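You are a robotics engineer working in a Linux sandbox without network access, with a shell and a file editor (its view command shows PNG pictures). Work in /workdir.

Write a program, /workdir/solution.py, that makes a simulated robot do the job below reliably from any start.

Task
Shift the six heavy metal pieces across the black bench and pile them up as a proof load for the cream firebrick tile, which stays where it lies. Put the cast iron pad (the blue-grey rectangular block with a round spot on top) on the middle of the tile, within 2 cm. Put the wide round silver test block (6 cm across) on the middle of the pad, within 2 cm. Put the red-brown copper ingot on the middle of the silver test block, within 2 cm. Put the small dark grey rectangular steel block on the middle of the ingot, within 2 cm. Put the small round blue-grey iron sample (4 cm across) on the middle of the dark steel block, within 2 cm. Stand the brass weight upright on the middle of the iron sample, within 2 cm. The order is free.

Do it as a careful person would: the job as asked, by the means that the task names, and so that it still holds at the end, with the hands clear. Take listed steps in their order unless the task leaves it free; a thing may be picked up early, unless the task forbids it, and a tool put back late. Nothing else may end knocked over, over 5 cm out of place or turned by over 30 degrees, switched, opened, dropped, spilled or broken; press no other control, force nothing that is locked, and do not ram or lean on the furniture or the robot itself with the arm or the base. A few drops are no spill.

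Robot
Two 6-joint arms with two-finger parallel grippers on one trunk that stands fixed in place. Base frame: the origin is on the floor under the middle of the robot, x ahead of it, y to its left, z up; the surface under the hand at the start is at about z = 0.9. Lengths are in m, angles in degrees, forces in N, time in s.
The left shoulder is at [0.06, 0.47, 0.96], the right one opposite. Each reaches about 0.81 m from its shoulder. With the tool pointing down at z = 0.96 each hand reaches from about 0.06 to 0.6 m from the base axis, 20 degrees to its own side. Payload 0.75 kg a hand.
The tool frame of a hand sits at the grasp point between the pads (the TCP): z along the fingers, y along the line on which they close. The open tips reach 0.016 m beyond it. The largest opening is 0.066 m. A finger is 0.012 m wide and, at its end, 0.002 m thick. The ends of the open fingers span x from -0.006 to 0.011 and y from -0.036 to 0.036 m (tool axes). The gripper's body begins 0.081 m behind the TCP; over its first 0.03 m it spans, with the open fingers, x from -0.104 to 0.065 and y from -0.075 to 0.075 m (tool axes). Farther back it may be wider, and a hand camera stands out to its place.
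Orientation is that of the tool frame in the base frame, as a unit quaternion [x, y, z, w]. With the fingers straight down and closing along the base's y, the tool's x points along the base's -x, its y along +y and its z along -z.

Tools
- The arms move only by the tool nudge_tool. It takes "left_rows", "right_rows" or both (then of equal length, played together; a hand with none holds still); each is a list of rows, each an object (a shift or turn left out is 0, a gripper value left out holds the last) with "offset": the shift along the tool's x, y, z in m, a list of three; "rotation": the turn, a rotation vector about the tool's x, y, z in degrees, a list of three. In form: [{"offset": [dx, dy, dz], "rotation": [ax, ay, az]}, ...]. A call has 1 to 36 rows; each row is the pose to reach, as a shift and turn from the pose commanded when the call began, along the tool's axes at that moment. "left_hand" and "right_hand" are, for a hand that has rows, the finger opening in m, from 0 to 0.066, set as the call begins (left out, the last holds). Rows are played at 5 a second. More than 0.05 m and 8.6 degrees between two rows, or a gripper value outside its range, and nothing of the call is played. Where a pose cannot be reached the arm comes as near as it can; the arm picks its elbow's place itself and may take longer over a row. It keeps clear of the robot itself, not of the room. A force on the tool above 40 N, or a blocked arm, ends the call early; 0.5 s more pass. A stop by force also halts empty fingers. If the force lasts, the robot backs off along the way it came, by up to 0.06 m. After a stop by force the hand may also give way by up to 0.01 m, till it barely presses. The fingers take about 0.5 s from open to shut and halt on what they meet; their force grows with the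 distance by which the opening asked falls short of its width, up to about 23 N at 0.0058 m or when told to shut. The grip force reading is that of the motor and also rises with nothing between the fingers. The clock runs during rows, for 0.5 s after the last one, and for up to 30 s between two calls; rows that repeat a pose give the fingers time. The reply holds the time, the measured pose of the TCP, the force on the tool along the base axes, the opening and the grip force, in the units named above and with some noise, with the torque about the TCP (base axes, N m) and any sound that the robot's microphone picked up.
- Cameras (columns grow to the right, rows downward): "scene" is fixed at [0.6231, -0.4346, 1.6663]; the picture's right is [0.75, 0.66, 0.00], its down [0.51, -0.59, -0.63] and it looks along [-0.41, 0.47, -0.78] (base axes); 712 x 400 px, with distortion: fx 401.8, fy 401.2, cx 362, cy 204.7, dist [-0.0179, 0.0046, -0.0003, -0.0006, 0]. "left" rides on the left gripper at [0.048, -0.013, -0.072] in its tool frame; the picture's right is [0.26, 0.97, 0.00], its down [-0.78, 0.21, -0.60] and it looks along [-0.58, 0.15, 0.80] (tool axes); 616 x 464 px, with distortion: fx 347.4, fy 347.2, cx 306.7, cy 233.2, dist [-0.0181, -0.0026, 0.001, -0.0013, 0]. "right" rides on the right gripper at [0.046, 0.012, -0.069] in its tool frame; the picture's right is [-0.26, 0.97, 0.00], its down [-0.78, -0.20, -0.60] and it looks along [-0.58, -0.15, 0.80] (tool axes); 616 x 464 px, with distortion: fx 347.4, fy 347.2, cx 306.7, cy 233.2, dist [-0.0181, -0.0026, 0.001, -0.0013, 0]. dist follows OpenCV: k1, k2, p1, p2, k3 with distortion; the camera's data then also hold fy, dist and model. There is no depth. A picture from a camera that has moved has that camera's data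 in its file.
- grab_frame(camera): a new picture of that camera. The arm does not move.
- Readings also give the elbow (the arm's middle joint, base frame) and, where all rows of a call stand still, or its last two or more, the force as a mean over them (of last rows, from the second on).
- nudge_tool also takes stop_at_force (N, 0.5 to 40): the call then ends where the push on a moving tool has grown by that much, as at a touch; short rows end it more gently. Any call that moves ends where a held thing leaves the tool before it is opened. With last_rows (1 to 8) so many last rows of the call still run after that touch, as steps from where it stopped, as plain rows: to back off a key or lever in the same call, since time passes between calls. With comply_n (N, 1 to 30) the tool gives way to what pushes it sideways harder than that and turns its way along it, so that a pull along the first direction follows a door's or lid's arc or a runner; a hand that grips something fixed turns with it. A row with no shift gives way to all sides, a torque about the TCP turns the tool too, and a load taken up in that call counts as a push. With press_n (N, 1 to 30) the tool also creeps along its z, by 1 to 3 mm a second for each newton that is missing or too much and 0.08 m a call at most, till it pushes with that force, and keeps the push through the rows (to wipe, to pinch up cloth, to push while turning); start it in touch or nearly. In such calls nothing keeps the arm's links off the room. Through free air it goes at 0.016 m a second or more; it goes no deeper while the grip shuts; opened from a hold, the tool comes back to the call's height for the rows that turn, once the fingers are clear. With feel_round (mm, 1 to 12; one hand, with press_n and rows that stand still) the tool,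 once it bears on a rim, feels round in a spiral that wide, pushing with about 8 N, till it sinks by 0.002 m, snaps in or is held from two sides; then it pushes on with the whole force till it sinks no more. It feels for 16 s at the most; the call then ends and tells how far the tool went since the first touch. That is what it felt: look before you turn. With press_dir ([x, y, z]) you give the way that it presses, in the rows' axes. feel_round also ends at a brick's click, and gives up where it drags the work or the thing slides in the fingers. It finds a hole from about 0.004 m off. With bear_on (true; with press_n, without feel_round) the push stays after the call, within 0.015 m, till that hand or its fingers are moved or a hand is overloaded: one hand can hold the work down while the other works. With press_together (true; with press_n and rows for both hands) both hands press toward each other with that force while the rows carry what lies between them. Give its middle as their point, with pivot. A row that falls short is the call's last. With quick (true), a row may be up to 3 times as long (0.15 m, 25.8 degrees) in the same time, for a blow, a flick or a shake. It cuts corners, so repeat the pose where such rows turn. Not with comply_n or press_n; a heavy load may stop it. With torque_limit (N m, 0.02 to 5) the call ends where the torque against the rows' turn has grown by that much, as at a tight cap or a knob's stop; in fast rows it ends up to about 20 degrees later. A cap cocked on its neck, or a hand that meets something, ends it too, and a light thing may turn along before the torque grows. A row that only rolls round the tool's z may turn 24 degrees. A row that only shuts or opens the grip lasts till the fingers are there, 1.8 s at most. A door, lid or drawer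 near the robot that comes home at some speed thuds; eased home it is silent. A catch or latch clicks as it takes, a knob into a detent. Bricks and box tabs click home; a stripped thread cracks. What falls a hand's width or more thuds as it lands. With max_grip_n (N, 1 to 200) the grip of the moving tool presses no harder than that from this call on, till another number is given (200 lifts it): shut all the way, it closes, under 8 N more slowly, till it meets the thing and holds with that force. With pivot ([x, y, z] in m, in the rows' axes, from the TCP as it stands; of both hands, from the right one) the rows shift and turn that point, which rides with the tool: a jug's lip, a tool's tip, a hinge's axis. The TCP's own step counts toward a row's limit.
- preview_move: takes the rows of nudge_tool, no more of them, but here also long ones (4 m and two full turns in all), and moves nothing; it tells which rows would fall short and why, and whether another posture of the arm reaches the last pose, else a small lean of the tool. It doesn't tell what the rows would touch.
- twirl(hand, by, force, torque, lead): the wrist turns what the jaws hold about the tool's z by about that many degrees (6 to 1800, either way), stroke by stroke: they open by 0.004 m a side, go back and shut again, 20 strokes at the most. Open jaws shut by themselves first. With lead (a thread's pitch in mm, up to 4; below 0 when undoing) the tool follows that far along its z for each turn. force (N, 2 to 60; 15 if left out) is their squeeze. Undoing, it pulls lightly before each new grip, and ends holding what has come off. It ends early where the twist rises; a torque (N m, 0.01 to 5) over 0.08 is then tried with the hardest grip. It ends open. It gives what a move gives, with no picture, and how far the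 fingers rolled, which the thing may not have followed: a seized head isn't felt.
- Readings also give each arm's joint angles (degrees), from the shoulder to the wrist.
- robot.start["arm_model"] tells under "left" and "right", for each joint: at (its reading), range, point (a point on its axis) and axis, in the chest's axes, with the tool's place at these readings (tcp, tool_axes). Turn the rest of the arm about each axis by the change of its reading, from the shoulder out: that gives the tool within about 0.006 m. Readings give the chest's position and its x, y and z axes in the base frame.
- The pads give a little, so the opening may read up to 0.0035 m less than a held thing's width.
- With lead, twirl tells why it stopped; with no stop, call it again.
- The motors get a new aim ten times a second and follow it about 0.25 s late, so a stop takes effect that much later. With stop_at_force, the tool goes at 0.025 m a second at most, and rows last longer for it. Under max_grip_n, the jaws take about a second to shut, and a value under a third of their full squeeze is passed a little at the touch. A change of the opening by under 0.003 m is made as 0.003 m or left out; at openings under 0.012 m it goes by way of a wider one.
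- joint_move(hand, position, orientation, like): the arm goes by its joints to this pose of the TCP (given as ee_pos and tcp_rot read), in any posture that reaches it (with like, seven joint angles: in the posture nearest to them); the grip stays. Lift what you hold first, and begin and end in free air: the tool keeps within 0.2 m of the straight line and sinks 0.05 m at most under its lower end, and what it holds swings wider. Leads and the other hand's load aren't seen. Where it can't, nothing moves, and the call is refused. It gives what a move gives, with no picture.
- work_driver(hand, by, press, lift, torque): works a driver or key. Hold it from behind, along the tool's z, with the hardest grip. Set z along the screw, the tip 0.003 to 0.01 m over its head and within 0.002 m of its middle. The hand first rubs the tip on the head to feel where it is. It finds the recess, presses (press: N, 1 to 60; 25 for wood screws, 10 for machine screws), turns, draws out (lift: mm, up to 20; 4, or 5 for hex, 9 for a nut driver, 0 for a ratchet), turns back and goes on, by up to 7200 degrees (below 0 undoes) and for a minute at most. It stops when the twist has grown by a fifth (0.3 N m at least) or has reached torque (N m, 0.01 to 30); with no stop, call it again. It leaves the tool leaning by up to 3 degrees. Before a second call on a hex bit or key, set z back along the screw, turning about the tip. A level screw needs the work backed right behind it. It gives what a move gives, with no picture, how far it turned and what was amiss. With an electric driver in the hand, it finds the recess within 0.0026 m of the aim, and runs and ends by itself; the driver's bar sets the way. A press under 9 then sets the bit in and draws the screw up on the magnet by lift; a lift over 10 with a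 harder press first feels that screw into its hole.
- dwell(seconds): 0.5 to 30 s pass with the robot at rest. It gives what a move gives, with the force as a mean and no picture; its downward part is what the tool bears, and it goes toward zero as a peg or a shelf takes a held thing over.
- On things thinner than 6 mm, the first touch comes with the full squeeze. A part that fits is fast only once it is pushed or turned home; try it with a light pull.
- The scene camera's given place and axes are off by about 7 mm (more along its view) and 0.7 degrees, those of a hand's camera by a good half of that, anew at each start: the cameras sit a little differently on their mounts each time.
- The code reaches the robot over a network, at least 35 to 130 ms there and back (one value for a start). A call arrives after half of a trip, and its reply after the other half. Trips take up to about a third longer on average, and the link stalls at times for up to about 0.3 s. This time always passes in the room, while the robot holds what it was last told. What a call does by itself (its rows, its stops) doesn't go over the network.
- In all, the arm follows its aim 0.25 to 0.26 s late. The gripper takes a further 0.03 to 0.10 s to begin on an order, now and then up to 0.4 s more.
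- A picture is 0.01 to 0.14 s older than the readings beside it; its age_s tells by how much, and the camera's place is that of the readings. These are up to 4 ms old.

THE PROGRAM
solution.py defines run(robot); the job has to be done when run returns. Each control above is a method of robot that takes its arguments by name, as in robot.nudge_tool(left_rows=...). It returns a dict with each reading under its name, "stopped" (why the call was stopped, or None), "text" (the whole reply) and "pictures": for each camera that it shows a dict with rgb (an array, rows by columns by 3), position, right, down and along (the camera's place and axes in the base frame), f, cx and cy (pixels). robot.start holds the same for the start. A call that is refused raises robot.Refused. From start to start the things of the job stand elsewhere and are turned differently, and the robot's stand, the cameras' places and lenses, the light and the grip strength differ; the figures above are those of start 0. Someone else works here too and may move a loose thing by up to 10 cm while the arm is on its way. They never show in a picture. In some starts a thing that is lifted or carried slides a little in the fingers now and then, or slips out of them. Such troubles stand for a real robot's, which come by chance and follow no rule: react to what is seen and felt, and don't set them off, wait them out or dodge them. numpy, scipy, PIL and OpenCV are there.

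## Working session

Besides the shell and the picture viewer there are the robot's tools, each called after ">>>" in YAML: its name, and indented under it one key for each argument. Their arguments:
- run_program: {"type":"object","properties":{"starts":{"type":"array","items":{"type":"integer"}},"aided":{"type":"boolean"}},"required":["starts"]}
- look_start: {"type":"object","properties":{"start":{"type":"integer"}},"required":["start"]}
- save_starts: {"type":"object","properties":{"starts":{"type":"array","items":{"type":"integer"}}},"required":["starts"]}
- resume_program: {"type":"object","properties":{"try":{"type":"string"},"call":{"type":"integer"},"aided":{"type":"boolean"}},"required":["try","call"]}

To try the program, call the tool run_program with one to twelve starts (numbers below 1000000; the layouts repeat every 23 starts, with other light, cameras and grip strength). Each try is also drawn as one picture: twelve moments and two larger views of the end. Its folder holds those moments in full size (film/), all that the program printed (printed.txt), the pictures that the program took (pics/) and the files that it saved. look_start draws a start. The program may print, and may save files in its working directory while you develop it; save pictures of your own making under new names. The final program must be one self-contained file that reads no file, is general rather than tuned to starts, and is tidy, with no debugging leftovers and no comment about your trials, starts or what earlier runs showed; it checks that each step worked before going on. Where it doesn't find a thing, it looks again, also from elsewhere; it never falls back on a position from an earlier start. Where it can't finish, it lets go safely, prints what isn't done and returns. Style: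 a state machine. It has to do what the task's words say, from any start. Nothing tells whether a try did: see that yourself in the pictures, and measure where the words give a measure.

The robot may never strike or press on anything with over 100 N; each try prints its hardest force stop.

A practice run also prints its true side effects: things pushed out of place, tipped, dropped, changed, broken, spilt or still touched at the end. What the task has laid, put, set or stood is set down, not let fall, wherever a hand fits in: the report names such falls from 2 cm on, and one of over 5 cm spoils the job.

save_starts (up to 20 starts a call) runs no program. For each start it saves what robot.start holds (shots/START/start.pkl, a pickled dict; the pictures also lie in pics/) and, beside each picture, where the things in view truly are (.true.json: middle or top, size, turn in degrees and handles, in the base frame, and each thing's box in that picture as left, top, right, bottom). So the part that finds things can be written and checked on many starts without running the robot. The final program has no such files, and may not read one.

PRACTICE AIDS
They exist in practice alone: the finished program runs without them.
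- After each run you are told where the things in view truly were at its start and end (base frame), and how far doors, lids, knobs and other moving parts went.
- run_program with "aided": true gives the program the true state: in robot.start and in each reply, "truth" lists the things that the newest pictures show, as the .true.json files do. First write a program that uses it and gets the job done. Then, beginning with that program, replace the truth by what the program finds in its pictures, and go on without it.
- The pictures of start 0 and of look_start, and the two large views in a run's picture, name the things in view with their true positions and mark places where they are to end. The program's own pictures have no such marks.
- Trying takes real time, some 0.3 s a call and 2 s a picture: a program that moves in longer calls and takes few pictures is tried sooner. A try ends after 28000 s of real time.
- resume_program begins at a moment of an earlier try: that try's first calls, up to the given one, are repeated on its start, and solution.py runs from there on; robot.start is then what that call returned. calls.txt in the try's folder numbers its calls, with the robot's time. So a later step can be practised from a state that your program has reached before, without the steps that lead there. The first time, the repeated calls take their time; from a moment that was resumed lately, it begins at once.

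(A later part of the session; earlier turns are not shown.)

```bash
cd /workdir && ls src dev runs && wc -l src/*.py && cat src/6_job.py
```

```text
dev:
a1.py
a2.py
a3.py
a4.py
base.py
c5.pkl
c6.pkl
c_004_start0.png
c_004_start4.png
c_004_start6.png
cal1.pkl
cal1.py
cal2.py
cal3.py
col.py
cr2.py
crops.py
ed.py
ex1.py
ex2.py
ex3.py
ex4.py
f0.pkl
fing.py
fing2.py
fp.png
geo.py
gr.py
l5.py
l6.py
lag.py
lag2.py
lag3.py
lagfit.py
ld.py
m1.png
m2.png
miss.png
mk.sh
mont.py
p1.py
pics.py
rp.py
sm.py
st.pkl
t1.py
t2.py
t3.pkl
t3.py
t3b.py
t4.py
t5.py
t6.py
t7.py
t8.py
t9.py
tab.py
tab.txt
tail.py
tour.py
tri.py
tri2.py
vis0.py

runs:
003_start0
004_start0
004_start4
004_start6
005_start4
006_start4
007_start4
008_start4
009_start4
010_start0
010_start1
010_start2
010_start3

src:
1_geometry.py
2_vision.py
3_belief.py
4_planning.py
5_motion.py
6_job.py
  383 src/1_geometry.py
  347 src/2_vision.py
  354 src/3_belief.py
  409 src/4_planning.py
  199 src/5_motion.py
  343 src/6_job.py
 2035 total


# ------------------------------------------------------------------ the job

class State(Enum):
    SURVEY = auto()
    CHOOSE = auto()
    SEARCH = auto()
    APPROACH = auto()
    GRIP = auto()
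    LIFT = auto()
    CARRY = auto()
    SET_DOWN = auto()
    RELEASE = auto()
    RECOVER = auto()
    INSPECT = auto()
    GIVE_UP = auto()
    FINISH = auto()
    DONE = auto()


class Job:
    """The state machine. Each state is a method that returns the next state."""
    # Views from in front of the bench: the tool's y, its yaw and its tilt.
    TOURS = {"right": ((-0.28, 5, -28), (-0.25, 45, -35), (-0.20, 45, -8), (-0.15, 30, -26), (-0.10, 45, -8),
                       (-0.05, 15, -26)),
             "left": ((0.15, -45, -8), (0.05, -45, -8), (0.0, -30, -26), (0.10, -15, -26), (0.25, -45, -17))}
    CLEAR_X, CLEAR_Z = 0.195, 1.16
    CENTRED, ACCEPTED = 0.009, 0.016
    MOST_SETBACKS, MOST_TRANSFERS = 30, 30

    def __init__(self, robot):
        self.robot = robot
        self.world = World()
        self.hands = [Hand(robot, side, self.world) for side in ("right", "left")]
        self.planner = Planner(self.world, self.hands)
        self.hand = self.hands[0]
        self.transfer = self.setting = self.sought = None
        self.held = None
        self.placings = Counter()
        self.surveys = self.setbacks = self.unconfirmed = 0

    def run(self):
        state = State.SURVEY
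        while state is not State.DONE:
            try:
                state = getattr(self, state.name.lower())()
            except Halted as reason:
                ending = {State.GIVE_UP: State.FINISH, State.FINISH: State.DONE}
                state = self.setback(f"A move has ended early: {reason}", State.RECOVER)
        self.report()

    def setback(self, message, state):
        print(message)
        self.setbacks += 1
        return state

    # ---- what the states share

    @property
    def piece(self):
        return self.transfer.piece

    def pile(self):
        """The tile and the pieces that are in their places on it."""
        things = [self.world.things[kind] for kind in PILE]
        count = 1
        for lower, upper in zip(things, things[1:]):
            tolerance = self.ACCEPTED if self.placings[upper] > 1 or self.world.lying_on(upper) else self.CENTRED
            if not (lower.known and upper.known and abs(upper.level - lower.top) < 0.001
                    and np.linalg.norm(upper.place - lower.place) < tolerance):
                break
            count += 1
        return things[:count]

    def look(self):
        """Take a picture; measure the held piece and all else that it shows."""
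        hand = self.hand
        view = hand.photograph()
        if self.held is None:
            return self.world.study(hand.calibration, view)
        grip = fit_held(view, hand.tool, self.piece.kind, self.held)
        if grip is not None:
            self.held = grip
        frame = hand.tool @ np.linalg.inv(self.held)
        solids = [placed(part.solid(-0.002), frame) for part in self.piece.kind.parts]
        sights = self.world.study(hand.calibration, view, solids, self.piece)
        return {**sights, self.piece.kind: Sight.MISSING if grip is None else Sight.SEEN}

    def travel(self, target, opening=FULL_OPENING):
        """Take the hand there on a free path; tells whether there was one."""
        hand = self.hand
        space = Space(self.world, hand.arm)
        if self.held is None:
            path, pace = space.route(hand.tool, target, opening), BRISK
        else:
            load = carried(np.linalg.inv(self.held), self.piece.kind.hull())
            path, pace, opening = space.route(hand.tool, target, hand.opening, load), LOADED, None
        if path is not None:
            hand.move(path, pace, opening)
        return path is not None

    def rest_pose(self, hand):
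        return pose((self.CLEAR_X + 0.05, 1.06 * hand.arm.shoulder[1], self.CLEAR_Z)) @ pointing_down(0, 0)

    def park(self):
        if not (self.hand.parked or self.travel(self.rest_pose(self.hand))):
            raise Halted("there is no free way to the hand's rest")
        self.hand.parked = True

    def change_to(self, hand):
        if hand is not self.hand:
            self.park()
            self.hand = hand

    def look_at(self, point, used):
        """Look at a point from a place not yet used. Gives the sights, or None if there is no such place."""
        for hand in sorted(self.hands, key=lambda hand: hand is not self.hand):
            mount = hand.calibration.mount()
            for tool in viewpoints(Space(self.world, hand.arm), mount, point, hand.tool, used)[:3]:
                self.change_to(hand)
                if self.travel(tool):
                    used.append((tool @ mount)[:3, 3])
                    return self.look()
        return None

    def holding(self):
        """Whether the fingers stand as far apart as the piece is wide."""
        width = grip_width(self.piece.kind, self.transfer.pick.grip)
        return -0.006 < finger_gap(self.hand.opening) - width < 0.004

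    # ---- the states

    def survey(self):
        """Picture the bench from in front of it with one hand after the other."""
        views = {hand: [] for hand in self.hands}
        for hand in self.hands:
            views[hand].append(hand.photograph())
            rest = self.rest_pose(hand)
            hand.move([pose((self.CLEAR_X, hand.tool[1, 3], rest[2, 3]), rest[:3, :3])], BRISK, FULL_OPENING, False)
            hand.anchor()
        for hand, other in (self.hands[::-1], self.hands):
            other.move([self.rest_pose(other)], BRISK)
            other.parked = True
            for y, yaw, tilt in self.TOURS[hand.side]:
                turned = pointing_down((yaw + 8 * self.surveys) * DEG, (tilt + 4 * self.surveys) * DEG)
                hand.move([pose((self.CLEAR_X, y - 0.03 * self.surveys, self.CLEAR_Z)) @ turned], BRISK)
                views[hand].append(hand.photograph())
        self.hand = self.hands[0]
        self.surveys += 1
        ready = all([hand.calibration.find_mount(views[hand]) for hand in self.hands])
        for hand in self.hands:
            ready &= self.world.survey(hand.calibration, views[hand])
        if ready and self.world.microscope_known:
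            return State.CHOOSE
        return self.setback("The survey has not shown enough.", State.SURVEY if self.surveys < 3 else State.GIVE_UP)

    def choose(self):
        """Decide on the next transfer, once all that it depends on has been seen."""
        if self.setbacks > self.MOST_SETBACKS or sum(self.placings.values()) > self.MOST_TRANSFERS:
            return State.GIVE_UP
        pile = self.pile()
        rest = [self.world.things[kind] for kind in PILE[len(pile):]]
        for thing in (pile[-1], *rest):
            if not thing.known or thing.doubts > 0 and thing in (pile[-1], *rest[:1]):
                self.sought = thing
                return State.SEARCH
        if not rest:
            return State.INSPECT
        in_the_way = [thing for thing in self.world.lying_on(pile[-1]) + self.world.lying_on(rest[0])
                      if thing is not rest[0]]
        if in_the_way:
            transfers = self.planner.to_bench(max(in_the_way, key=lambda thing: thing.level))
            self.transfer = min(transfers, key=lambda transfer: transfer.cost, default=None)
        else:
            self.transfer = self.planner.next_transfer(rest[0], Goal(pile[-1]))
        if self.transfer is None:
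            return self.setback(f"There is no way to move the {rest[0].kind.name}.", State.GIVE_UP)
        return State.APPROACH

    def search(self):
        """Look for a thing where it was last, and then all over the bench."""
        thing, used = self.sought, []
        spots = self.world.open_spots()
        if thing.known:
            spots.sort(key=lambda spot: np.linalg.norm(spot[:2] - thing.place))
            for _ in range(3):
                sights = self.look_at(np.r_[thing.place, thing.top], used)
                if sights and sights[thing.kind] is Sight.SEEN:
                    return State.CHOOSE
            thing.known = False
        for spot in 2 * spots:
            self.look_at(spot, used)
            if thing.known:
                return State.CHOOSE
        return self.setback(f"The {thing.kind.name} is nowhere to be seen.", State.GIVE_UP)

    def approach(self):
        """Bring the open fingers round the piece, with a look at each stage."""
        hand, piece, pick = self.transfer.hand, self.piece, self.transfer.pick
        planned = piece.frame
        self.change_to(hand)
        if not self.travel(shifted(planned @ pick.grip, pick.hover), pick.opening):
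            self.planner.note_failure(self.transfer)
            return self.setback(f"There is no free way to the {piece.kind.name}.", State.CHOOSE)
        tips = carried(pick.grip, np.array([[0.004, 0, 0.016]]))[0, 2]
        near = min(0.6, (piece.kind.body.top - tips + 0.008) / pick.hover[2])
        trouble = self.check_piece(planned, True)
        for share in (near, 0):
            if trouble is None:
                target = shifted(piece.frame @ pick.grip, share * pick.hover)
                hand.move([target], GENTLE, free=share > 0)
                if share == 0 and hand.miss(target) @ unit(pick.hover) < -0.005:
                    self.planner.note_failure(self.transfer)
                    trouble = f"The fingers have not got round the {piece.kind.name}."
                    break
                trouble = self.check_piece(planned, False)
            if trouble is None:
                hand.settle(shifted(piece.frame @ pick.grip, share * pick.hover), 0.0015 if share else 0.0025)
        if trouble is None:
            return State.GRIP
        hand.move([shifted(planned @ pick.grip, pick.hover)], GENTLE)
        return self.setback(trouble, State.CHOOSE)

    def check_piece(self, planned, must_show):
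        """Look at the piece, and tell what speaks against going on, if anything."""
        piece, pick = self.piece, self.transfer.pick
        sight = self.look()[piece.kind]
        if (gap_between(planned, piece.frame) > [0.012, 10 * DEG]).any():
            return f"The {piece.kind.name} lies elsewhere than planned."
        if sight is not Sight.SEEN and (must_show or sight is Sight.MISSING and self.unconfirmed < 1):
            self.unconfirmed += 1
            piece.doubts += 1
            if self.unconfirmed > 1:
                self.planner.note_failure(self.transfer)
            return f"The {piece.kind.name} does not show where it is expected."
        space = Space(self.world, self.hand.arm, piece)
        stroke = sweep((piece.frame @ pick.grip)[None], pick.hover)
        if (space.arm_gaps(stroke, pick.opening) < space.needed - 0.0025).any():
            return f"There is no room for the fingers at the {piece.kind.name}."
        return None

    def grip(self):
        hand, pick = self.hand, self.transfer.pick
        grip = np.linalg.inv(self.piece.frame) @ hand.tool
        hand.set_opening(0.0)
        if not self.holding():
            hand.set_opening(pick.opening)
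            hand.move([shifted(hand.tool, pick.hover)], GENTLE)
            self.planner.note_failure(self.transfer)
            self.piece.doubts += 1
            return self.setback(f"The fingers have not closed on the {self.piece.kind.name}.", State.CHOOSE)
        across = pick.grip[:3, 1]
        point = carried(grip, GRIP_POINT[None])[0]
        self.held = shifted(grip, -(point @ across) * across)
        self.piece.known, self.unconfirmed = False, 0
        return State.LIFT

    def lift(self):
        hand = self.hand
        *slides, rise = self.transfer.pick.lift
        for slide in slides:
            hand.move([shifted(hand.tool, slide)], GENTLE, free=False)
        hand.calibration.load = self.piece.kind.mass
        hand.move([shifted(hand.tool, rise)], GENTLE)
        if not self.holding():
            return self.setback(f"The {self.piece.kind.name} has not come up.", State.RECOVER)
        self.look()
        return State.CARRY

    def target(self, height=0.0):
        """The tool's pose with the held piece this high over its goal."""
        return shifted(self.transfer.goal.frame(self.setting.yaw) @ self.held, height * Z)

    def carry(self):
        hand, kind = self.hand, self.piece.kind
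        space = Space(self.world, hand.arm)
        self.setting = best_setting(space, kind, self.held, self.transfer.goal, hand.tool)
        if self.setting is None or not self.travel(self.target(ABOVE + 0.01)):
            return self.setback(f"There is no way to set the {kind.name} down.", State.GIVE_UP)
        if not self.holding():
            return self.setback(f"The {kind.name} has left the fingers.", State.RECOVER)
        return State.SET_DOWN

    def set_down(self):
        """Bring the piece down in stages, and last by feel."""
        hand = self.hand
        for height in (0.012, 0.004):
            self.look()
            hand.move([self.target(height)], GENTLE)
            hand.settle(self.target(height), 0.0015)
        if not hand.lower_to_touch(0.016):
            hand.move([self.target(ABOVE)], GENTLE)
            return self.setback(f"Nothing bears the {self.piece.kind.name} where it should.", State.CARRY)
        return State.RELEASE

    def release(self):
        hand, piece = self.hand, self.piece
        piece.put(hand.tool @ np.linalg.inv(self.held), self.transfer.goal.frame(0)[2, 3], 0.003)
        piece.doubts = 1
        opening = release_opening(piece.kind, self.held)
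        self.held, hand.calibration.load = None, 0.0
        self.placings[piece] += 1
        hand.set_opening(opening)
        hand.move([shifted(hand.tool, self.setting.retreat)], GENTLE)
        self.look()
        return State.CHOOSE

    def recover(self):
        """After a stop: back away, and find out whether the piece is still held."""
        hand = self.hand
        if self.held is not None and not self.holding():
            print(f"The {self.piece.kind.name} has slipped out.")
            self.piece.put(hand.tool @ np.linalg.inv(self.held), BENCH, 0.01)
            self.piece.doubts = 1
            self.held, hand.calibration.load = None, 0.0
        hand.move([shifted(hand.tool, -ABOVE * hand.tool[:3, 2])], GENTLE, free=False)
        hand.anchor()
        if not self.world.microscope_known:
            return State.SURVEY
        return State.CHOOSE if self.held is None else State.CARRY

    def inspect(self):
        """Look at the whole pile from the side before calling the job done."""
        top = self.pile()[-1]
        top.doubts += 1
        self.look_at(np.r_[top.place, top.level], [])
        return State.FINISH if len(self.pile()) == len(PILE) and top.doubts == 0 else State.CHOOSE

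    def give_up(self):
        return State.FINISH

    def finish(self):
        self.park()
        return State.DONE

    def report(self):
        missing = [kind.name for kind in PILE[len(self.pile()):]]
        print("Not on the pile: " + ", ".join(missing) + "." if missing else "The pile is complete.")


def run(robot):
    Job(robot).run()
```

```bash
cd /workdir && cat src/5_motion.py && cat dev/mk.sh dev/ed.py
```

```text
# ------------------------------------------------------------------ moving

class Halted(Exception):
    """A move has not run to its end."""


@dataclass(frozen=True)
class Pace:
    """The longest shift and turn of one row."""
    step: float
    angle: float


BRISK, LOADED, GENTLE = Pace(0.036, 6 * DEG), Pace(0.022, 4.5 * DEG), Pace(0.011, 2.5 * DEG)
MOST_ROWS = 35


def eased(first, second, pace):
    """The rows of a straight leg, in stretches that each begin and end softly."""
    counts = 1.5 * gap_between(first, second) / [pace.step, pace.angle]
    stretches = int(counts.max() / 32) + 1
    shares = np.linspace(0, 1, int(np.ceil(max(counts.max() / stretches, 2))) + 1)[1:]
    shares = shares ** 2 * (3 - 2 * shares)
    twist = twist_between(first, second)
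    return [[twisted(first, twist * (index + share) / stretches) for share in shares]
            for index in range(stretches)]


def strains(first, second):
    """With the arm stretched out, the friction of shoulder and elbow together
    reads as a force that stops the arm. Tells whether this step would."""
    pitch, bend = (second - first)[1:3]
    return pitch * bend > 0 and min(first[2], second[2]) < (55 if bend > 0 else 44) * DEG


def in_turns(first, second):
    """Rows in which shoulder and elbow take turns, the one that lifts the hand first."""
    early, late = (1, 2) if second[1] > first[1] else (2, 1)
    middle = (first + second) / 2
    middle[early], middle[late] = second[early], first[late]
    middle[4] += np.abs(second - first)[1:3].sum() / 2 * np.cos(middle[3])
    return [(start + share * (end - start), [idle])
            for start, end, idle in ((first, middle, late), (middle, second, early))
            for share in (0.2, 0.65, 1)]


def unstrained(last, postures):
    """The rows (joints, idle joints) that lead through the postures without a strain."""
    rows = []
    for wanted, following in zip(postures, postures[1:] + [None]):
        if not strains(last, wanted):
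            rows.append((wanted, []))
        elif following is None or not strains(last, following) or np.abs(following - last)[:3].max() > 2.5 * DEG:
            rows += in_turns(last, wanted)
        else:
            continue
        last = wanted
    return rows


class Hand:
    """One arm with its gripper and its camera.

    The soft joints trail their command by their friction and by their give
    under weight, so each command leads by that much. What is left over after
    a move in free air trims the lead for that joint's way of turning.
    """
    FRICTION = np.array([0.13, 0.44, 0.43, 0.1, 0.24, 0.16]) * DEG
    FRICTION_PER_TORQUE = np.array([0, 0.1, 0, 0.1, 0, 0]) * DEG
    GIVE_TO_ARM = np.array([0, 0.2, 0.11, 0.4, 0.25, 0]) * DEG
    GIVE_TO_LOAD = np.array([0, 0.28, 0.16, 0.7, 0.35, 0]) * DEG
    PLAY = 0.07 * DEG

    def __init__(self, robot, side, world):
        start = robot.start
        self.robot, self.side = robot, side
        self.arm = Arm(start["arm_model"][side], np.array(start["chest position"]))
        self.command = self.read_pose(start)
        self.joints = self.arm.solve(self.command)
        self.opening = start[f"{side}_grip_width"]
        mount = np.linalg.inv(self.command) @ View(start["pictures"][side], self.joints).reported
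        self.calibration = Calibration(world.kalman, self.arm, mount)
        self.play = np.zeros(6)
        self.trim = np.zeros((2, 6))
        self.parked = False

    @property
    def tool(self):
        """Where the tool truly is."""
        return self.calibration.tool(self.joints)

    def read_pose(self, reply):
        rotation = Rotation.from_quat(reply[f"{self.side}_tcp_rot"]).as_matrix()
        return pose(reply[f"{self.side}_ee_pos"], rotation)

    def note(self, reply):
        self.joints = self.arm.solve(self.read_pose(reply))
        self.opening = reply[f"{self.side}_grip_width"]

    def lead(self, joints):
        own, load = self.arm.torques(joints, self.calibration.load)
        friction = self.FRICTION + self.FRICTION_PER_TORQUE * np.abs(own + load)
        trim = (self.trim[0] * (1 - self.play) + self.trim[1] * (1 + self.play)) / 2
        return self.play * friction + trim - self.GIVE_TO_ARM * own - self.GIVE_TO_LOAD * load

    def send(self, commands, opening=None, **options):
        """Play these commanded poses as the rows of one call."""
        steps = np.linalg.inv(self.command) @ np.array(commands)
        turns = Rotation.from_matrix(steps[:, :3, :3]).as_rotvec(degrees=True)
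        options[f"{self.side}_rows"] = [{"offset": step[:3, 3].tolist(), "rotation": angles.tolist()}
                                        for step, angles in zip(steps, turns)]
        if opening is not None:
            options[f"{self.side}_hand"] = float(opening)
        self.parked = False
        try:
            reply = self.robot.nudge_tool(**options)
        except self.robot.Refused as refusal:
            raise Halted(str(refusal)) from refusal
        self.command = commands[-1]
        self.note(reply)
        if reply["stopped"] or any("out of reach" in key for key in reply):
            self.command = self.read_pose(reply)
            raise Halted(reply["stopped"] or "the pose is out of reach")

    def play_rows(self, rows, opening, free):
        """Take the joints to these readings, one for each row. A joint that
        a row names as idle is relieved of its lead."""
        before = previous = self.joints
        commands = []
        for wanted, idle in rows:
            self.play = np.clip(self.play + (wanted - previous) / self.PLAY, -1, 1)
            self.play[idle] = 0
            commands.append(self.arm.tool(wanted + self.lead(wanted)))
            previous = wanted
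        self.send(commands + commands[-1:], opening)
        if free:
            driven = (np.abs(self.play) == 1) & (np.abs(previous - before) > self.PLAY)
            way = (self.play > 0).astype(int), np.arange(6)
            self.trim[way] = np.clip(self.trim[way] + 0.6 * (previous - self.joints) * driven, -DEG, DEG)

    def move(self, path, pace, opening=None, free=True):
        """Go through the poses of a path in straight legs."""
        rows, last = [], self.joints
        for first, second in zip([self.tool, *path], path):
            for stretch in eased(first, second, pace):
                more = unstrained(last, [self.calibration.readings(tool) for tool in stretch])
                last = more[-1][0]
                if rows and len(rows) + len(more) > MOST_ROWS:
                    self.play_rows(rows, opening, free)
                    rows = []
                rows += more
                while len(rows) > MOST_ROWS:
                    self.play_rows(rows[:MOST_ROWS], opening, free)
                    rows = rows[MOST_ROWS:]
        self.play_rows(rows, opening, free)

    def miss(self, target):
        """The shift from the fingers' grip point to where the target has it."""
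        return (carried(target, GRIP_POINT[None]) - carried(self.tool, GRIP_POINT[None]))[0]

    def settle(self, target, tolerance):
        """Correct the tool's place in free air; tells whether it is within the tolerance."""
        for _ in range(4):
            if np.linalg.norm(self.miss(target)) < tolerance:
                return True
            self.move([target], GENTLE)
        return np.linalg.norm(self.miss(target)) < tolerance

    def lower_to_touch(self, reach):
        """Sink in short steps till the tool stays behind; tells whether it did."""
        command, height = self.command, self.tool[2, 3]
        for depth in np.arange(0.0025, reach, 0.0025):
            self.send([shifted(command, -depth * Z)] * 2)
            if self.tool[2, 3] > height - depth + 0.0024:
                return True
        return False

    def set_opening(self, opening):
        self.send([self.command] * 4, opening)

    def anchor(self):
        """Rows count from the commanded pose, which no reading shows. A joint
        move to where the hand stands makes it known."""
        target = self.arm.tool(self.joints + self.lead(self.joints))
        try:
            reply = self.robot.joint_move(hand=self.side, position=target[:3, 3].tolist(),
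                                          orientation=Rotation.from_matrix(target[:3, :3]).as_quat().tolist())
        except self.robot.Refused:
            return
        self.command = target
        self.note(reply)

    def photograph(self):
        view = View(self.robot.grab_frame(camera=self.side)["pictures"][self.side], self.joints)
        self.calibration.aim(view)
        view.cover_fingers(self.tool, self.opening)
        return view
#!/bin/bash
cd /workdir; cat src/[0-9]*.py dev/tail.py > solution.py; python -c "import solution" && echo built
def sub(f,a,b,n=1):
    s=open(f).read()
    assert s.count(a)>=1 and (n==0 or s.count(a)==n),(f,s.count(a),a[:70])
    open(f,'w').write(s.replace(a,b))
def cut(f,a,b,new):
    s=open(f).read();i=s.index(a);j=s.index(b,i+1) if b else len(s)
    assert s.count(a)==1,(s.count(a),a)
    open(f,'w').write(s[:i]+new+s[j:])
G,V,B,P,M,J=['/workdir/src/'+n for n in('1_geometry.py','2_vision.py','3_belief.py','4_planning.py','5_motion.py','6_job.py')]
```

```bash
cd /workdir && cat src/1_geometry.py
```

```text
"""Pile six metal pieces on the firebrick tile with a two-armed robot.

The hand cameras measure the things by fitting their known outlines to the
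edges in each picture. One Kalman filter turns these fits into the places of
the things and into the errors of the joint readings. A planner picks the arm,
the grip and a free path, and a state machine (class Job) does one piece after
the other, checking every step with the cameras and the readings.

Lengths are in metres and angles in radians. Poses are 4 x 4 matrices.
"""
import copy
from collections import Counter
from dataclasses import dataclass
from enum import Enum, auto
from itertools import islice, product

import cv2
import numpy as np
from scipy.sparse.csgraph import dijkstra
from scipy.spatial.transform import Rotation

BENCH = 0.9
FULL_OPENING = 0.066
DEG = np.pi / 180
X, Y, Z = np.eye(3)


# ------------------------------------------------------------------ poses

def unit(vectors):
    length = np.linalg.norm(vectors, axis=-1, keepdims=True)
    return vectors / np.maximum(length, 1e-12)


def pose(position=(0, 0, 0), rotation=None):
    position = np.asarray(position, float)
    result = np.tile(np.eye(4), position.shape[:-1] + (1, 1))
    result[..., :3, 3] = position
    if rotation is not None:
        result[..., :3, :3] = rotation
    return result


def turn(axis, angle):
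    """The pose, or poses, turned about a unit axis by the angle or angles."""
    cross = np.zeros((4, 4))
    cross[:3, :3] = np.cross(np.eye(3), axis)
    angle = np.asarray(angle, float)[..., None, None]
    return np.eye(4) + np.sin(angle) * cross + (1 - np.cos(angle)) * (cross @ cross)


def carried(frame, points):
    """Points of a frame, or of each of several frames, in its parent frame."""
    return points @ np.swapaxes(frame[..., :3, :3], -1, -2) + frame[..., None, :3, 3]


def shifted(frame, shift):
    return pose(shift) @ frame


def on_level(frame, level):
    return shifted(frame, (level - frame[2, 3]) * Z)


def heading(frame):
    return np.arctan2(frame[1, 0], frame[0, 0])


def twisted(frame, twist):
    """The frame shifted by twist[:3] and turned in its place by twist[3:]."""
    rotation = Rotation.from_rotvec(twist[3:]).as_matrix()
    return pose(frame[:3, 3] + twist[:3], rotation @ frame[:3, :3])


def twist_between(first, second):
    rotation = Rotation.from_matrix(second[:3, :3] @ first[:3, :3].T)
    return np.r_[second[:3, 3] - first[:3, 3], rotation.as_rotvec()]


def gap_between(first, second):
    """The distance and the angle between two poses."""
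    return np.linalg.norm(twist_between(first, second).reshape(2, 3), axis=1)


def line(first, second, step, step_angle):
    """Evenly spaced poses after the first, up to and with the second."""
    twist = twist_between(first, second)
    distance, angle = np.linalg.norm(twist.reshape(2, 3), axis=1)
    count = int(np.ceil(max(distance / step, angle / step_angle, 1)))
    twists = np.outer(np.arange(1, count + 1) / count, twist)
    rotations = Rotation.from_rotvec(twists[:, 3:]).as_matrix() @ first[:3, :3]
    return pose(first[:3, 3] + twists[:, :3], rotations)


def pointing_down(yaw, tilt):
    """A tool that points down, leant about the line on which it closes."""
    return turn(Z, yaw) @ np.diag([-1.0, 1.0, -1.0, 1.0]) @ turn(Y, tilt)


def lever(offset):
    """The matrix that refers a twist to a point which lies offset further."""
    result = np.eye(6)
    result[:3, 3:] = np.cross(offset, np.eye(3))
    return result


# ------------------------------------------------------------------ solids
# A convex solid is an array of planes (outward normal, offset), so that the
# largest of their values at a point tells how far outside the point lies.

def box(low, high):
    return np.r_[np.c_[np.eye(3), -np.array(high)], np.c_[-np.eye(3), low]]


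def prism(radius, bottom, top, sides=20):
    angles = np.arange(sides) * 2 * np.pi / sides
    walls = np.c_[np.cos(angles), np.sin(angles), 0 * angles, 0 * angles - radius]
    return np.r_[walls, [[0, 0, 1, -top], [0, 0, -1, bottom]]]


def placed(solid, frame):
    return solid @ np.linalg.inv(frame)


def hidden(eye, points, solids):
    """Which of the points lie behind or in one of the solids, from the eye."""
    result = np.zeros(len(points), bool)
    for solid in solids:
        at_eye = solid[:, :3] @ eye + solid[:, 3]
        slope = (points - eye) @ solid[:, :3].T
        crossing = -at_eye / np.where(np.abs(slope) < 1e-9, 1e-9, slope)
        enters = np.where(slope <= -1e-9, crossing, 0).max(axis=1)
        leaves = np.where(slope > -1e-9, crossing, 1).min(axis=1)
        result |= np.maximum(enters, 0) < np.minimum(leaves, 1)
    return result


@dataclass(frozen=True)
class Part:
    """A block or an upright cylinder, centred on z. Its edges are rounded by
    the bevel; the rim of its foot lies the taper inside that of its top."""
    length: float
    width: float
    bottom: float
    top: float
    bevel: float
    round: bool = False
    taper: float = 0.0

    def solid(self, shrink=0.0):
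        length, width = self.length / 2 - shrink, self.width / 2 - shrink
        if self.round:
            return prism(length, self.bottom + shrink, self.top - shrink)
        return box((-length, -width, self.bottom + shrink), (length, width, self.top - shrink))

    def rim(self, step):
        """Points round the part's plan, and the outward normals there."""
        if self.round:
            count = max(12, int(np.pi * self.length / step))
            angles = np.arange(count) * 2 * np.pi / count
            normals = np.c_[np.cos(angles), np.sin(angles), 0 * angles]
            return normals * self.length / 2, normals
        points, normals = [], []
        for normal in (X, Y, -X, -Y):
            depth, span = (self.length, self.width) if normal[0] else (self.width, self.length)
            count = max(2, int(span / step))
            along = ((np.arange(count) + 1) / (count + 1) - 0.5) * (span - 2 * self.bevel)
            points.append(normal * depth / 2 + np.outer(along, np.cross(Z, normal)))
            normals.append(np.tile(normal, (count, 1)))
        return np.vstack(points), np.vstack(normals)

    def uprights(self, eye):
        """The upright edges: a point of each, and the normals beside it."""
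        if not self.round:
            return [((a * self.length / 2, b * self.width / 2, 0), a * X, b * Y)
                    for a in (-1, 1) for b in (-1, 1)]
        distance = np.hypot(*eye[:2])
        if distance < 0.65 * self.length:
            return []
        spread = np.arccos(self.length / 2 / distance)
        result = []
        for angle in np.arctan2(eye[1], eye[0]) + np.array([-spread, spread]):
            out = turn(Z, angle)[:3, 0]
            side = np.cross(Z, out)
            corner = out * (self.length / 2 + 0.414 * self.bevel)
            result.append((corner, unit(out + side), unit(out - side)))
        return result

    def edges(self, eye, step):
        """Points on the edges that the eye sees, the edges' directions there,
        and which of the points lie on the contour."""
        rim, normals = self.rim(step)
        up = np.tile(Z, (len(rim), 1))
        groups = [(rim + self.top * Z, normals, up), (rim + self.bottom * Z, normals, -up)]
        count = max(2, int((self.top - self.bottom) / step))
        heights = np.linspace(self.bottom, self.top, count + 2)[1:-1]
        for corner, one, other in self.uprights(eye):
            groups.append((corner + np.outer(heights, Z),
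                           np.tile(one, (count, 1)), np.tile(other, (count, 1))))
        sharp, one, other = (np.vstack(column) for column in zip(*groups))
        sharp[:, :2] *= 1 - 2 * self.taper / self.length * (self.top - sharp[:, 2:]) / (self.top - self.bottom)
        tangents = np.cross(one, other)
        core = sharp - self.bevel * (one + other)
        sight = eye - core
        one_seen, other_seen = (one * sight).sum(1) > 0, (other * sight).sum(1) > 0
        outward = unit(np.cross(tangents, sight))
        outward *= np.sign((outward * (one + other)).sum(1))[:, None]
        contour = one_seen != other_seen
        points = core + self.bevel * np.where(contour[:, None], outward, unit(one + other))
        seen = one_seen | other_seen
        return points[seen], tangents[seen], contour[seen]


def cylinder(diameter, bottom, top, bevel, taper=0.0):
    return Part(diameter, diameter, bottom, top, bevel, True, taper)


@dataclass(frozen=True)
class Kind:
    """What a loose thing looks like. Its frame is in the middle of its foot."""
    name: str
    parts: tuple
    colour: str
    mass: float = 0.0
    grip_height: float = 0.012

    @property
    def body(self):
        return self.parts[0]

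    @property
    def height(self):
        return self.parts[-1].top

    def hull(self):
        """Points all round the thing, for checking what it would touch."""
        points = [[[0, 0, 0], [0, 0, self.height]]]
        for part in self.parts:
            rim = part.rim(0.012)[0]
            if not part.round:
                rim = np.r_[rim, [corner for corner, _, _ in part.uprights(None)]]
            points += [rim + part.bottom * Z, rim + part.top * Z]
        return np.vstack(points)


TILE = Kind("firebrick tile", (Part(0.114, 0.076, 0, 0.032, 0.0029),), "cream")
PAD = Kind("cast iron pad", (Part(0.070, 0.050, 0, 0.020, 0.0025),), "blue-grey", 0.50)
TEST_BLOCK = Kind("silver test block", (cylinder(0.060, 0, 0.015, 0.0017),), "silver", 0.33)
INGOT = Kind("copper ingot", (Part(0.080, 0.036, 0, 0.022, 0.0046),), "red-brown", 0.55)
STEEL = Kind("steel block", (Part(0.050, 0.036, 0, 0.025, 0.0008),), "dark grey", 0.35)
SAMPLE = Kind("iron sample", (cylinder(0.0423, 0, 0.018, 0.0005, 0.0021),), "blue-grey", 0.18)
WEIGHT = Kind("brass weight", (cylinder(0.0405, 0, 0.0403, 0.0008), cylinder(0.0247, 0.050, 0.059, 0.0021)),
              "brass", 0.50, 0.028)
MOUNT = Kind("specimen mount", (cylinder(0.038, 0, 0.020, 0.0018),), "red")
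PILE = (TILE, PAD, TEST_BLOCK, INGOT, STEEL, SAMPLE, WEIGHT)

# The fixed things are given from the middle of the microscope's front foot line.
BLUE_BUTTON = np.array([-0.007, -0.012, 0.046])
RED_SWITCH = np.array([-0.007, -0.060, 0.041])
BENCH_FRONT, BENCH_RIGHT = -0.118, -0.400


def fixtures():
    """The microscope with its controls, the dryer and the monitor."""
    head = np.r_[box((0, -0.09, 0), (0.132, 0.09, 0.182)),
                 [[-0.924, 0, 0.382, -0.0363], [0.952, 0, 0.306, -0.1547]]]
    eyepieces = [placed(prism(0.017, 0, 0.108, 8), pose((0.058, y, 0.175)) @ turn(Y, -38 * DEG))
                 for y in (-0.0325, 0.0325)]
    lamp_knob = placed(prism(0.0145, 0, 0.025, 8), pose((0, 0.05, 0.04)) @ turn(Y, -90 * DEG))
    return [head, *eyepieces, lamp_knob,
            box((0.13, -0.09, 0), (0.42, 0.09, 0.09)),
            box((0.30, -0.09, 0.09), (0.42, 0.09, 0.19)),
            box((0.13, -0.115, 0.185), (0.36, 0.115, 0.205)),
            box((0.03, 0.09, 0.085), (0.10, 0.165, 0.16)),
            box((-0.012, -0.022, 0.036), (0, -0.002, 0.056)),
            box((-0.013, -0.07, 0.026), (0, -0.05, 0.056)),
            box((0.05, -0.118, 0.028), (0.09, -0.09, 0.068)),
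            box((0.05, 0.235, 0), (0.30, 0.70, 0.12)),
            box((0.36, -0.28, 0), (0.48, -0.04, 0.22))]


# ------------------------------------------------------------------ the robot

# Sections through a finger, in the tool frame: z, least and most x, and how
# far its inner and outer faces lie outside the opening.
FINGER = np.array([[0.0148, -0.002, 0.011, 0.000, 0.0024], [0.008, -0.004, 0.012, 0.000, 0.005],
                   [0.000, -0.007, 0.013, 0.001, 0.008], [-0.010, -0.011, 0.016, 0.002, 0.013],
                   [-0.022, -0.016, 0.020, 0.003, 0.019], [-0.036, -0.022, 0.026, 0.005, 0.025],
                   [-0.050, -0.026, 0.030, 0.006, 0.029], [-0.066, -0.020, 0.020, 0.006, 0.029]])
# Spheres (x, y, z, radius) round the rail, both cameras and the wrist.
HAND_BODY = np.array(
    [[x, y, -0.092, 0.018] for x in (-0.007, 0.007) for y in (-0.06, -0.03, 0, 0.03, 0.06)]
    + [sphere for y in (-0.011, 0.011) for sphere in (
        [-0.100, y, -0.113, 0.020], [-0.080, y, -0.123, 0.021], [0.051, y, -0.082, 0.016])]
    + [[-0.032, 0, -0.105, 0.022], [-0.050, 0, -0.125, 0.018], [0, 0, -0.12, 0.028],
       [0, 0, -0.15, 0.037], [0, 0, -0.175, 0.037], [0, 0, -0.2, 0.037]])
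GRIP_POINT = np.array([0.003, 0, 0.008])


def finger_gap(opening):
    """The true gap between the fingertips at a reading of the opening."""
    return max(0.0, 1.058 * (opening - 0.003))


def hand_spheres(opening):
    spheres = []
    for z, least, most, inner, outer in FINGER:
        radius = (outer - inner) / 2
        y = finger_gap(opening) / 2 + inner + radius
        for x in np.linspace(least + radius, most - radius, 3):
            spheres += [[x, y, z, radius], [x, -y, z, radius]]
    return np.r_[spheres, HAND_BODY]


class Arm:
    """An arm's kinematics. Its joints are counted as swing, shoulder pitch,
    elbow bend, forearm roll, wrist pitch and tool roll; all are zero with the
    arm stretched out along x."""
    AXES = (Z, -Y, Y, X, Y, X)
    LOWEST = np.array([-170, 13, 21, -110, 12, -168]) * DEG
    HIGHEST = np.array([170, 150, 150, 110, 120, 168]) * DEG
    FLANGE = turn(Y, 90 * DEG)

    def __init__(self, model, chest):
        points = np.array(model["point"]) + chest
        self.shoulder = points[1]
        corners = [points[1], points[3], points[5], np.array(model["tcp"]) + chest]
        self.upper, self.fore, self.hand = np.linalg.norm(np.diff(corners, axis=0), axis=1)

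    def frames(self, joints):
        """The frames of the six joints, and last that of the tool."""
        frame, result = pose(self.shoulder), []
        for index, reach in enumerate((0, 0, self.upper, 0, self.fore, 0)):
            frame = frame @ pose(reach * X) @ turn(self.AXES[index], joints[..., index])
            result.append(frame)
        return result + [frame @ pose(self.hand * X) @ self.FLANGE]

    def tool(self, joints):
        return self.frames(joints)[-1]

    def solve(self, tool):
        """The joints for one or many tool poses, with the elbow up."""
        wrist = tool[..., :3, 3] - self.hand * tool[..., :3, 2] - self.shoulder
        swing = np.arctan2(wrist[..., 1], wrist[..., 0])
        cosine = ((wrist ** 2).sum(-1) - self.upper ** 2 - self.fore ** 2) / (2 * self.upper * self.fore)
        bend = np.arccos(np.clip(cosine, -1, 1))
        pitch = (np.arctan2(wrist[..., 2], np.hypot(wrist[..., 0], wrist[..., 1]))
                 + np.arctan2(self.fore * np.sin(bend), self.upper + self.fore * np.cos(bend)))
        rest = turn(Y, pitch - bend) @ turn(Z, -swing) @ tool @ self.FLANGE.T
        return np.stack([swing, pitch, bend,
                         np.arctan2(rest[..., 1, 0], -rest[..., 2, 0]),
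                         np.arccos(np.clip(rest[..., 0, 0], -1, 1)),
                         np.arctan2(rest[..., 0, 1], rest[..., 0, 2])], axis=-1)

    def room(self, joints):
        """How far the joints are from the nearest limit; below zero beyond it."""
        return np.minimum(joints - self.LOWEST, self.HIGHEST - joints).min(axis=-1)

    def jacobian(self, joints, point):
        """The twist at a point that rides on the tool, for each joint's turn."""
        frames = np.array(self.frames(joints)[:6])
        axes = np.einsum("jab,jb->ja", frames[:, :3, :3], self.AXES)
        return np.c_[np.cross(axes, point - frames[:, :3, 3]), axes].T

    def torques(self, joints, load):
        """The weight's torque on each joint: that of the arm, that of the load."""
        frames = np.array(self.frames(joints))
        axes = np.einsum("jab,jb->ja", frames[:6, :3, :3], self.AXES)
        pivots, tool = frames[:6, :3, 3], frames[6]
        centres = np.array([0.33 * pivots[1] + 0.67 * pivots[2], 0.35 * pivots[2] + 0.65 * pivots[4],
                            (tool @ [-0.02, 0, -0.105, 1])[:3], tool[:3, 3]])
        weights = -9.81 * np.array([0.8, 0.73, 0.7, load])
        borne = np.arange(6) <= np.array([1, 2, 5, 5])[:, None]
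        moments = np.cross(centres[:, None] - pivots, Z) * weights[:, None, None]
        each = (moments * axes).sum(-1) * borne
        return each[:3].sum(0), each[3]

    def link_spheres(self, joints):
        """Centres of spheres along the upper arm and the forearm."""
        frames = self.frames(joints)
        return np.concatenate([carried(frames[1], np.outer([0.5, 0.75, 1], self.upper * X)),
                               carried(frames[2], np.outer([0.2, 0.4, 0.55, 0.7, 0.85], self.fore * X))],
                              axis=-2)
```

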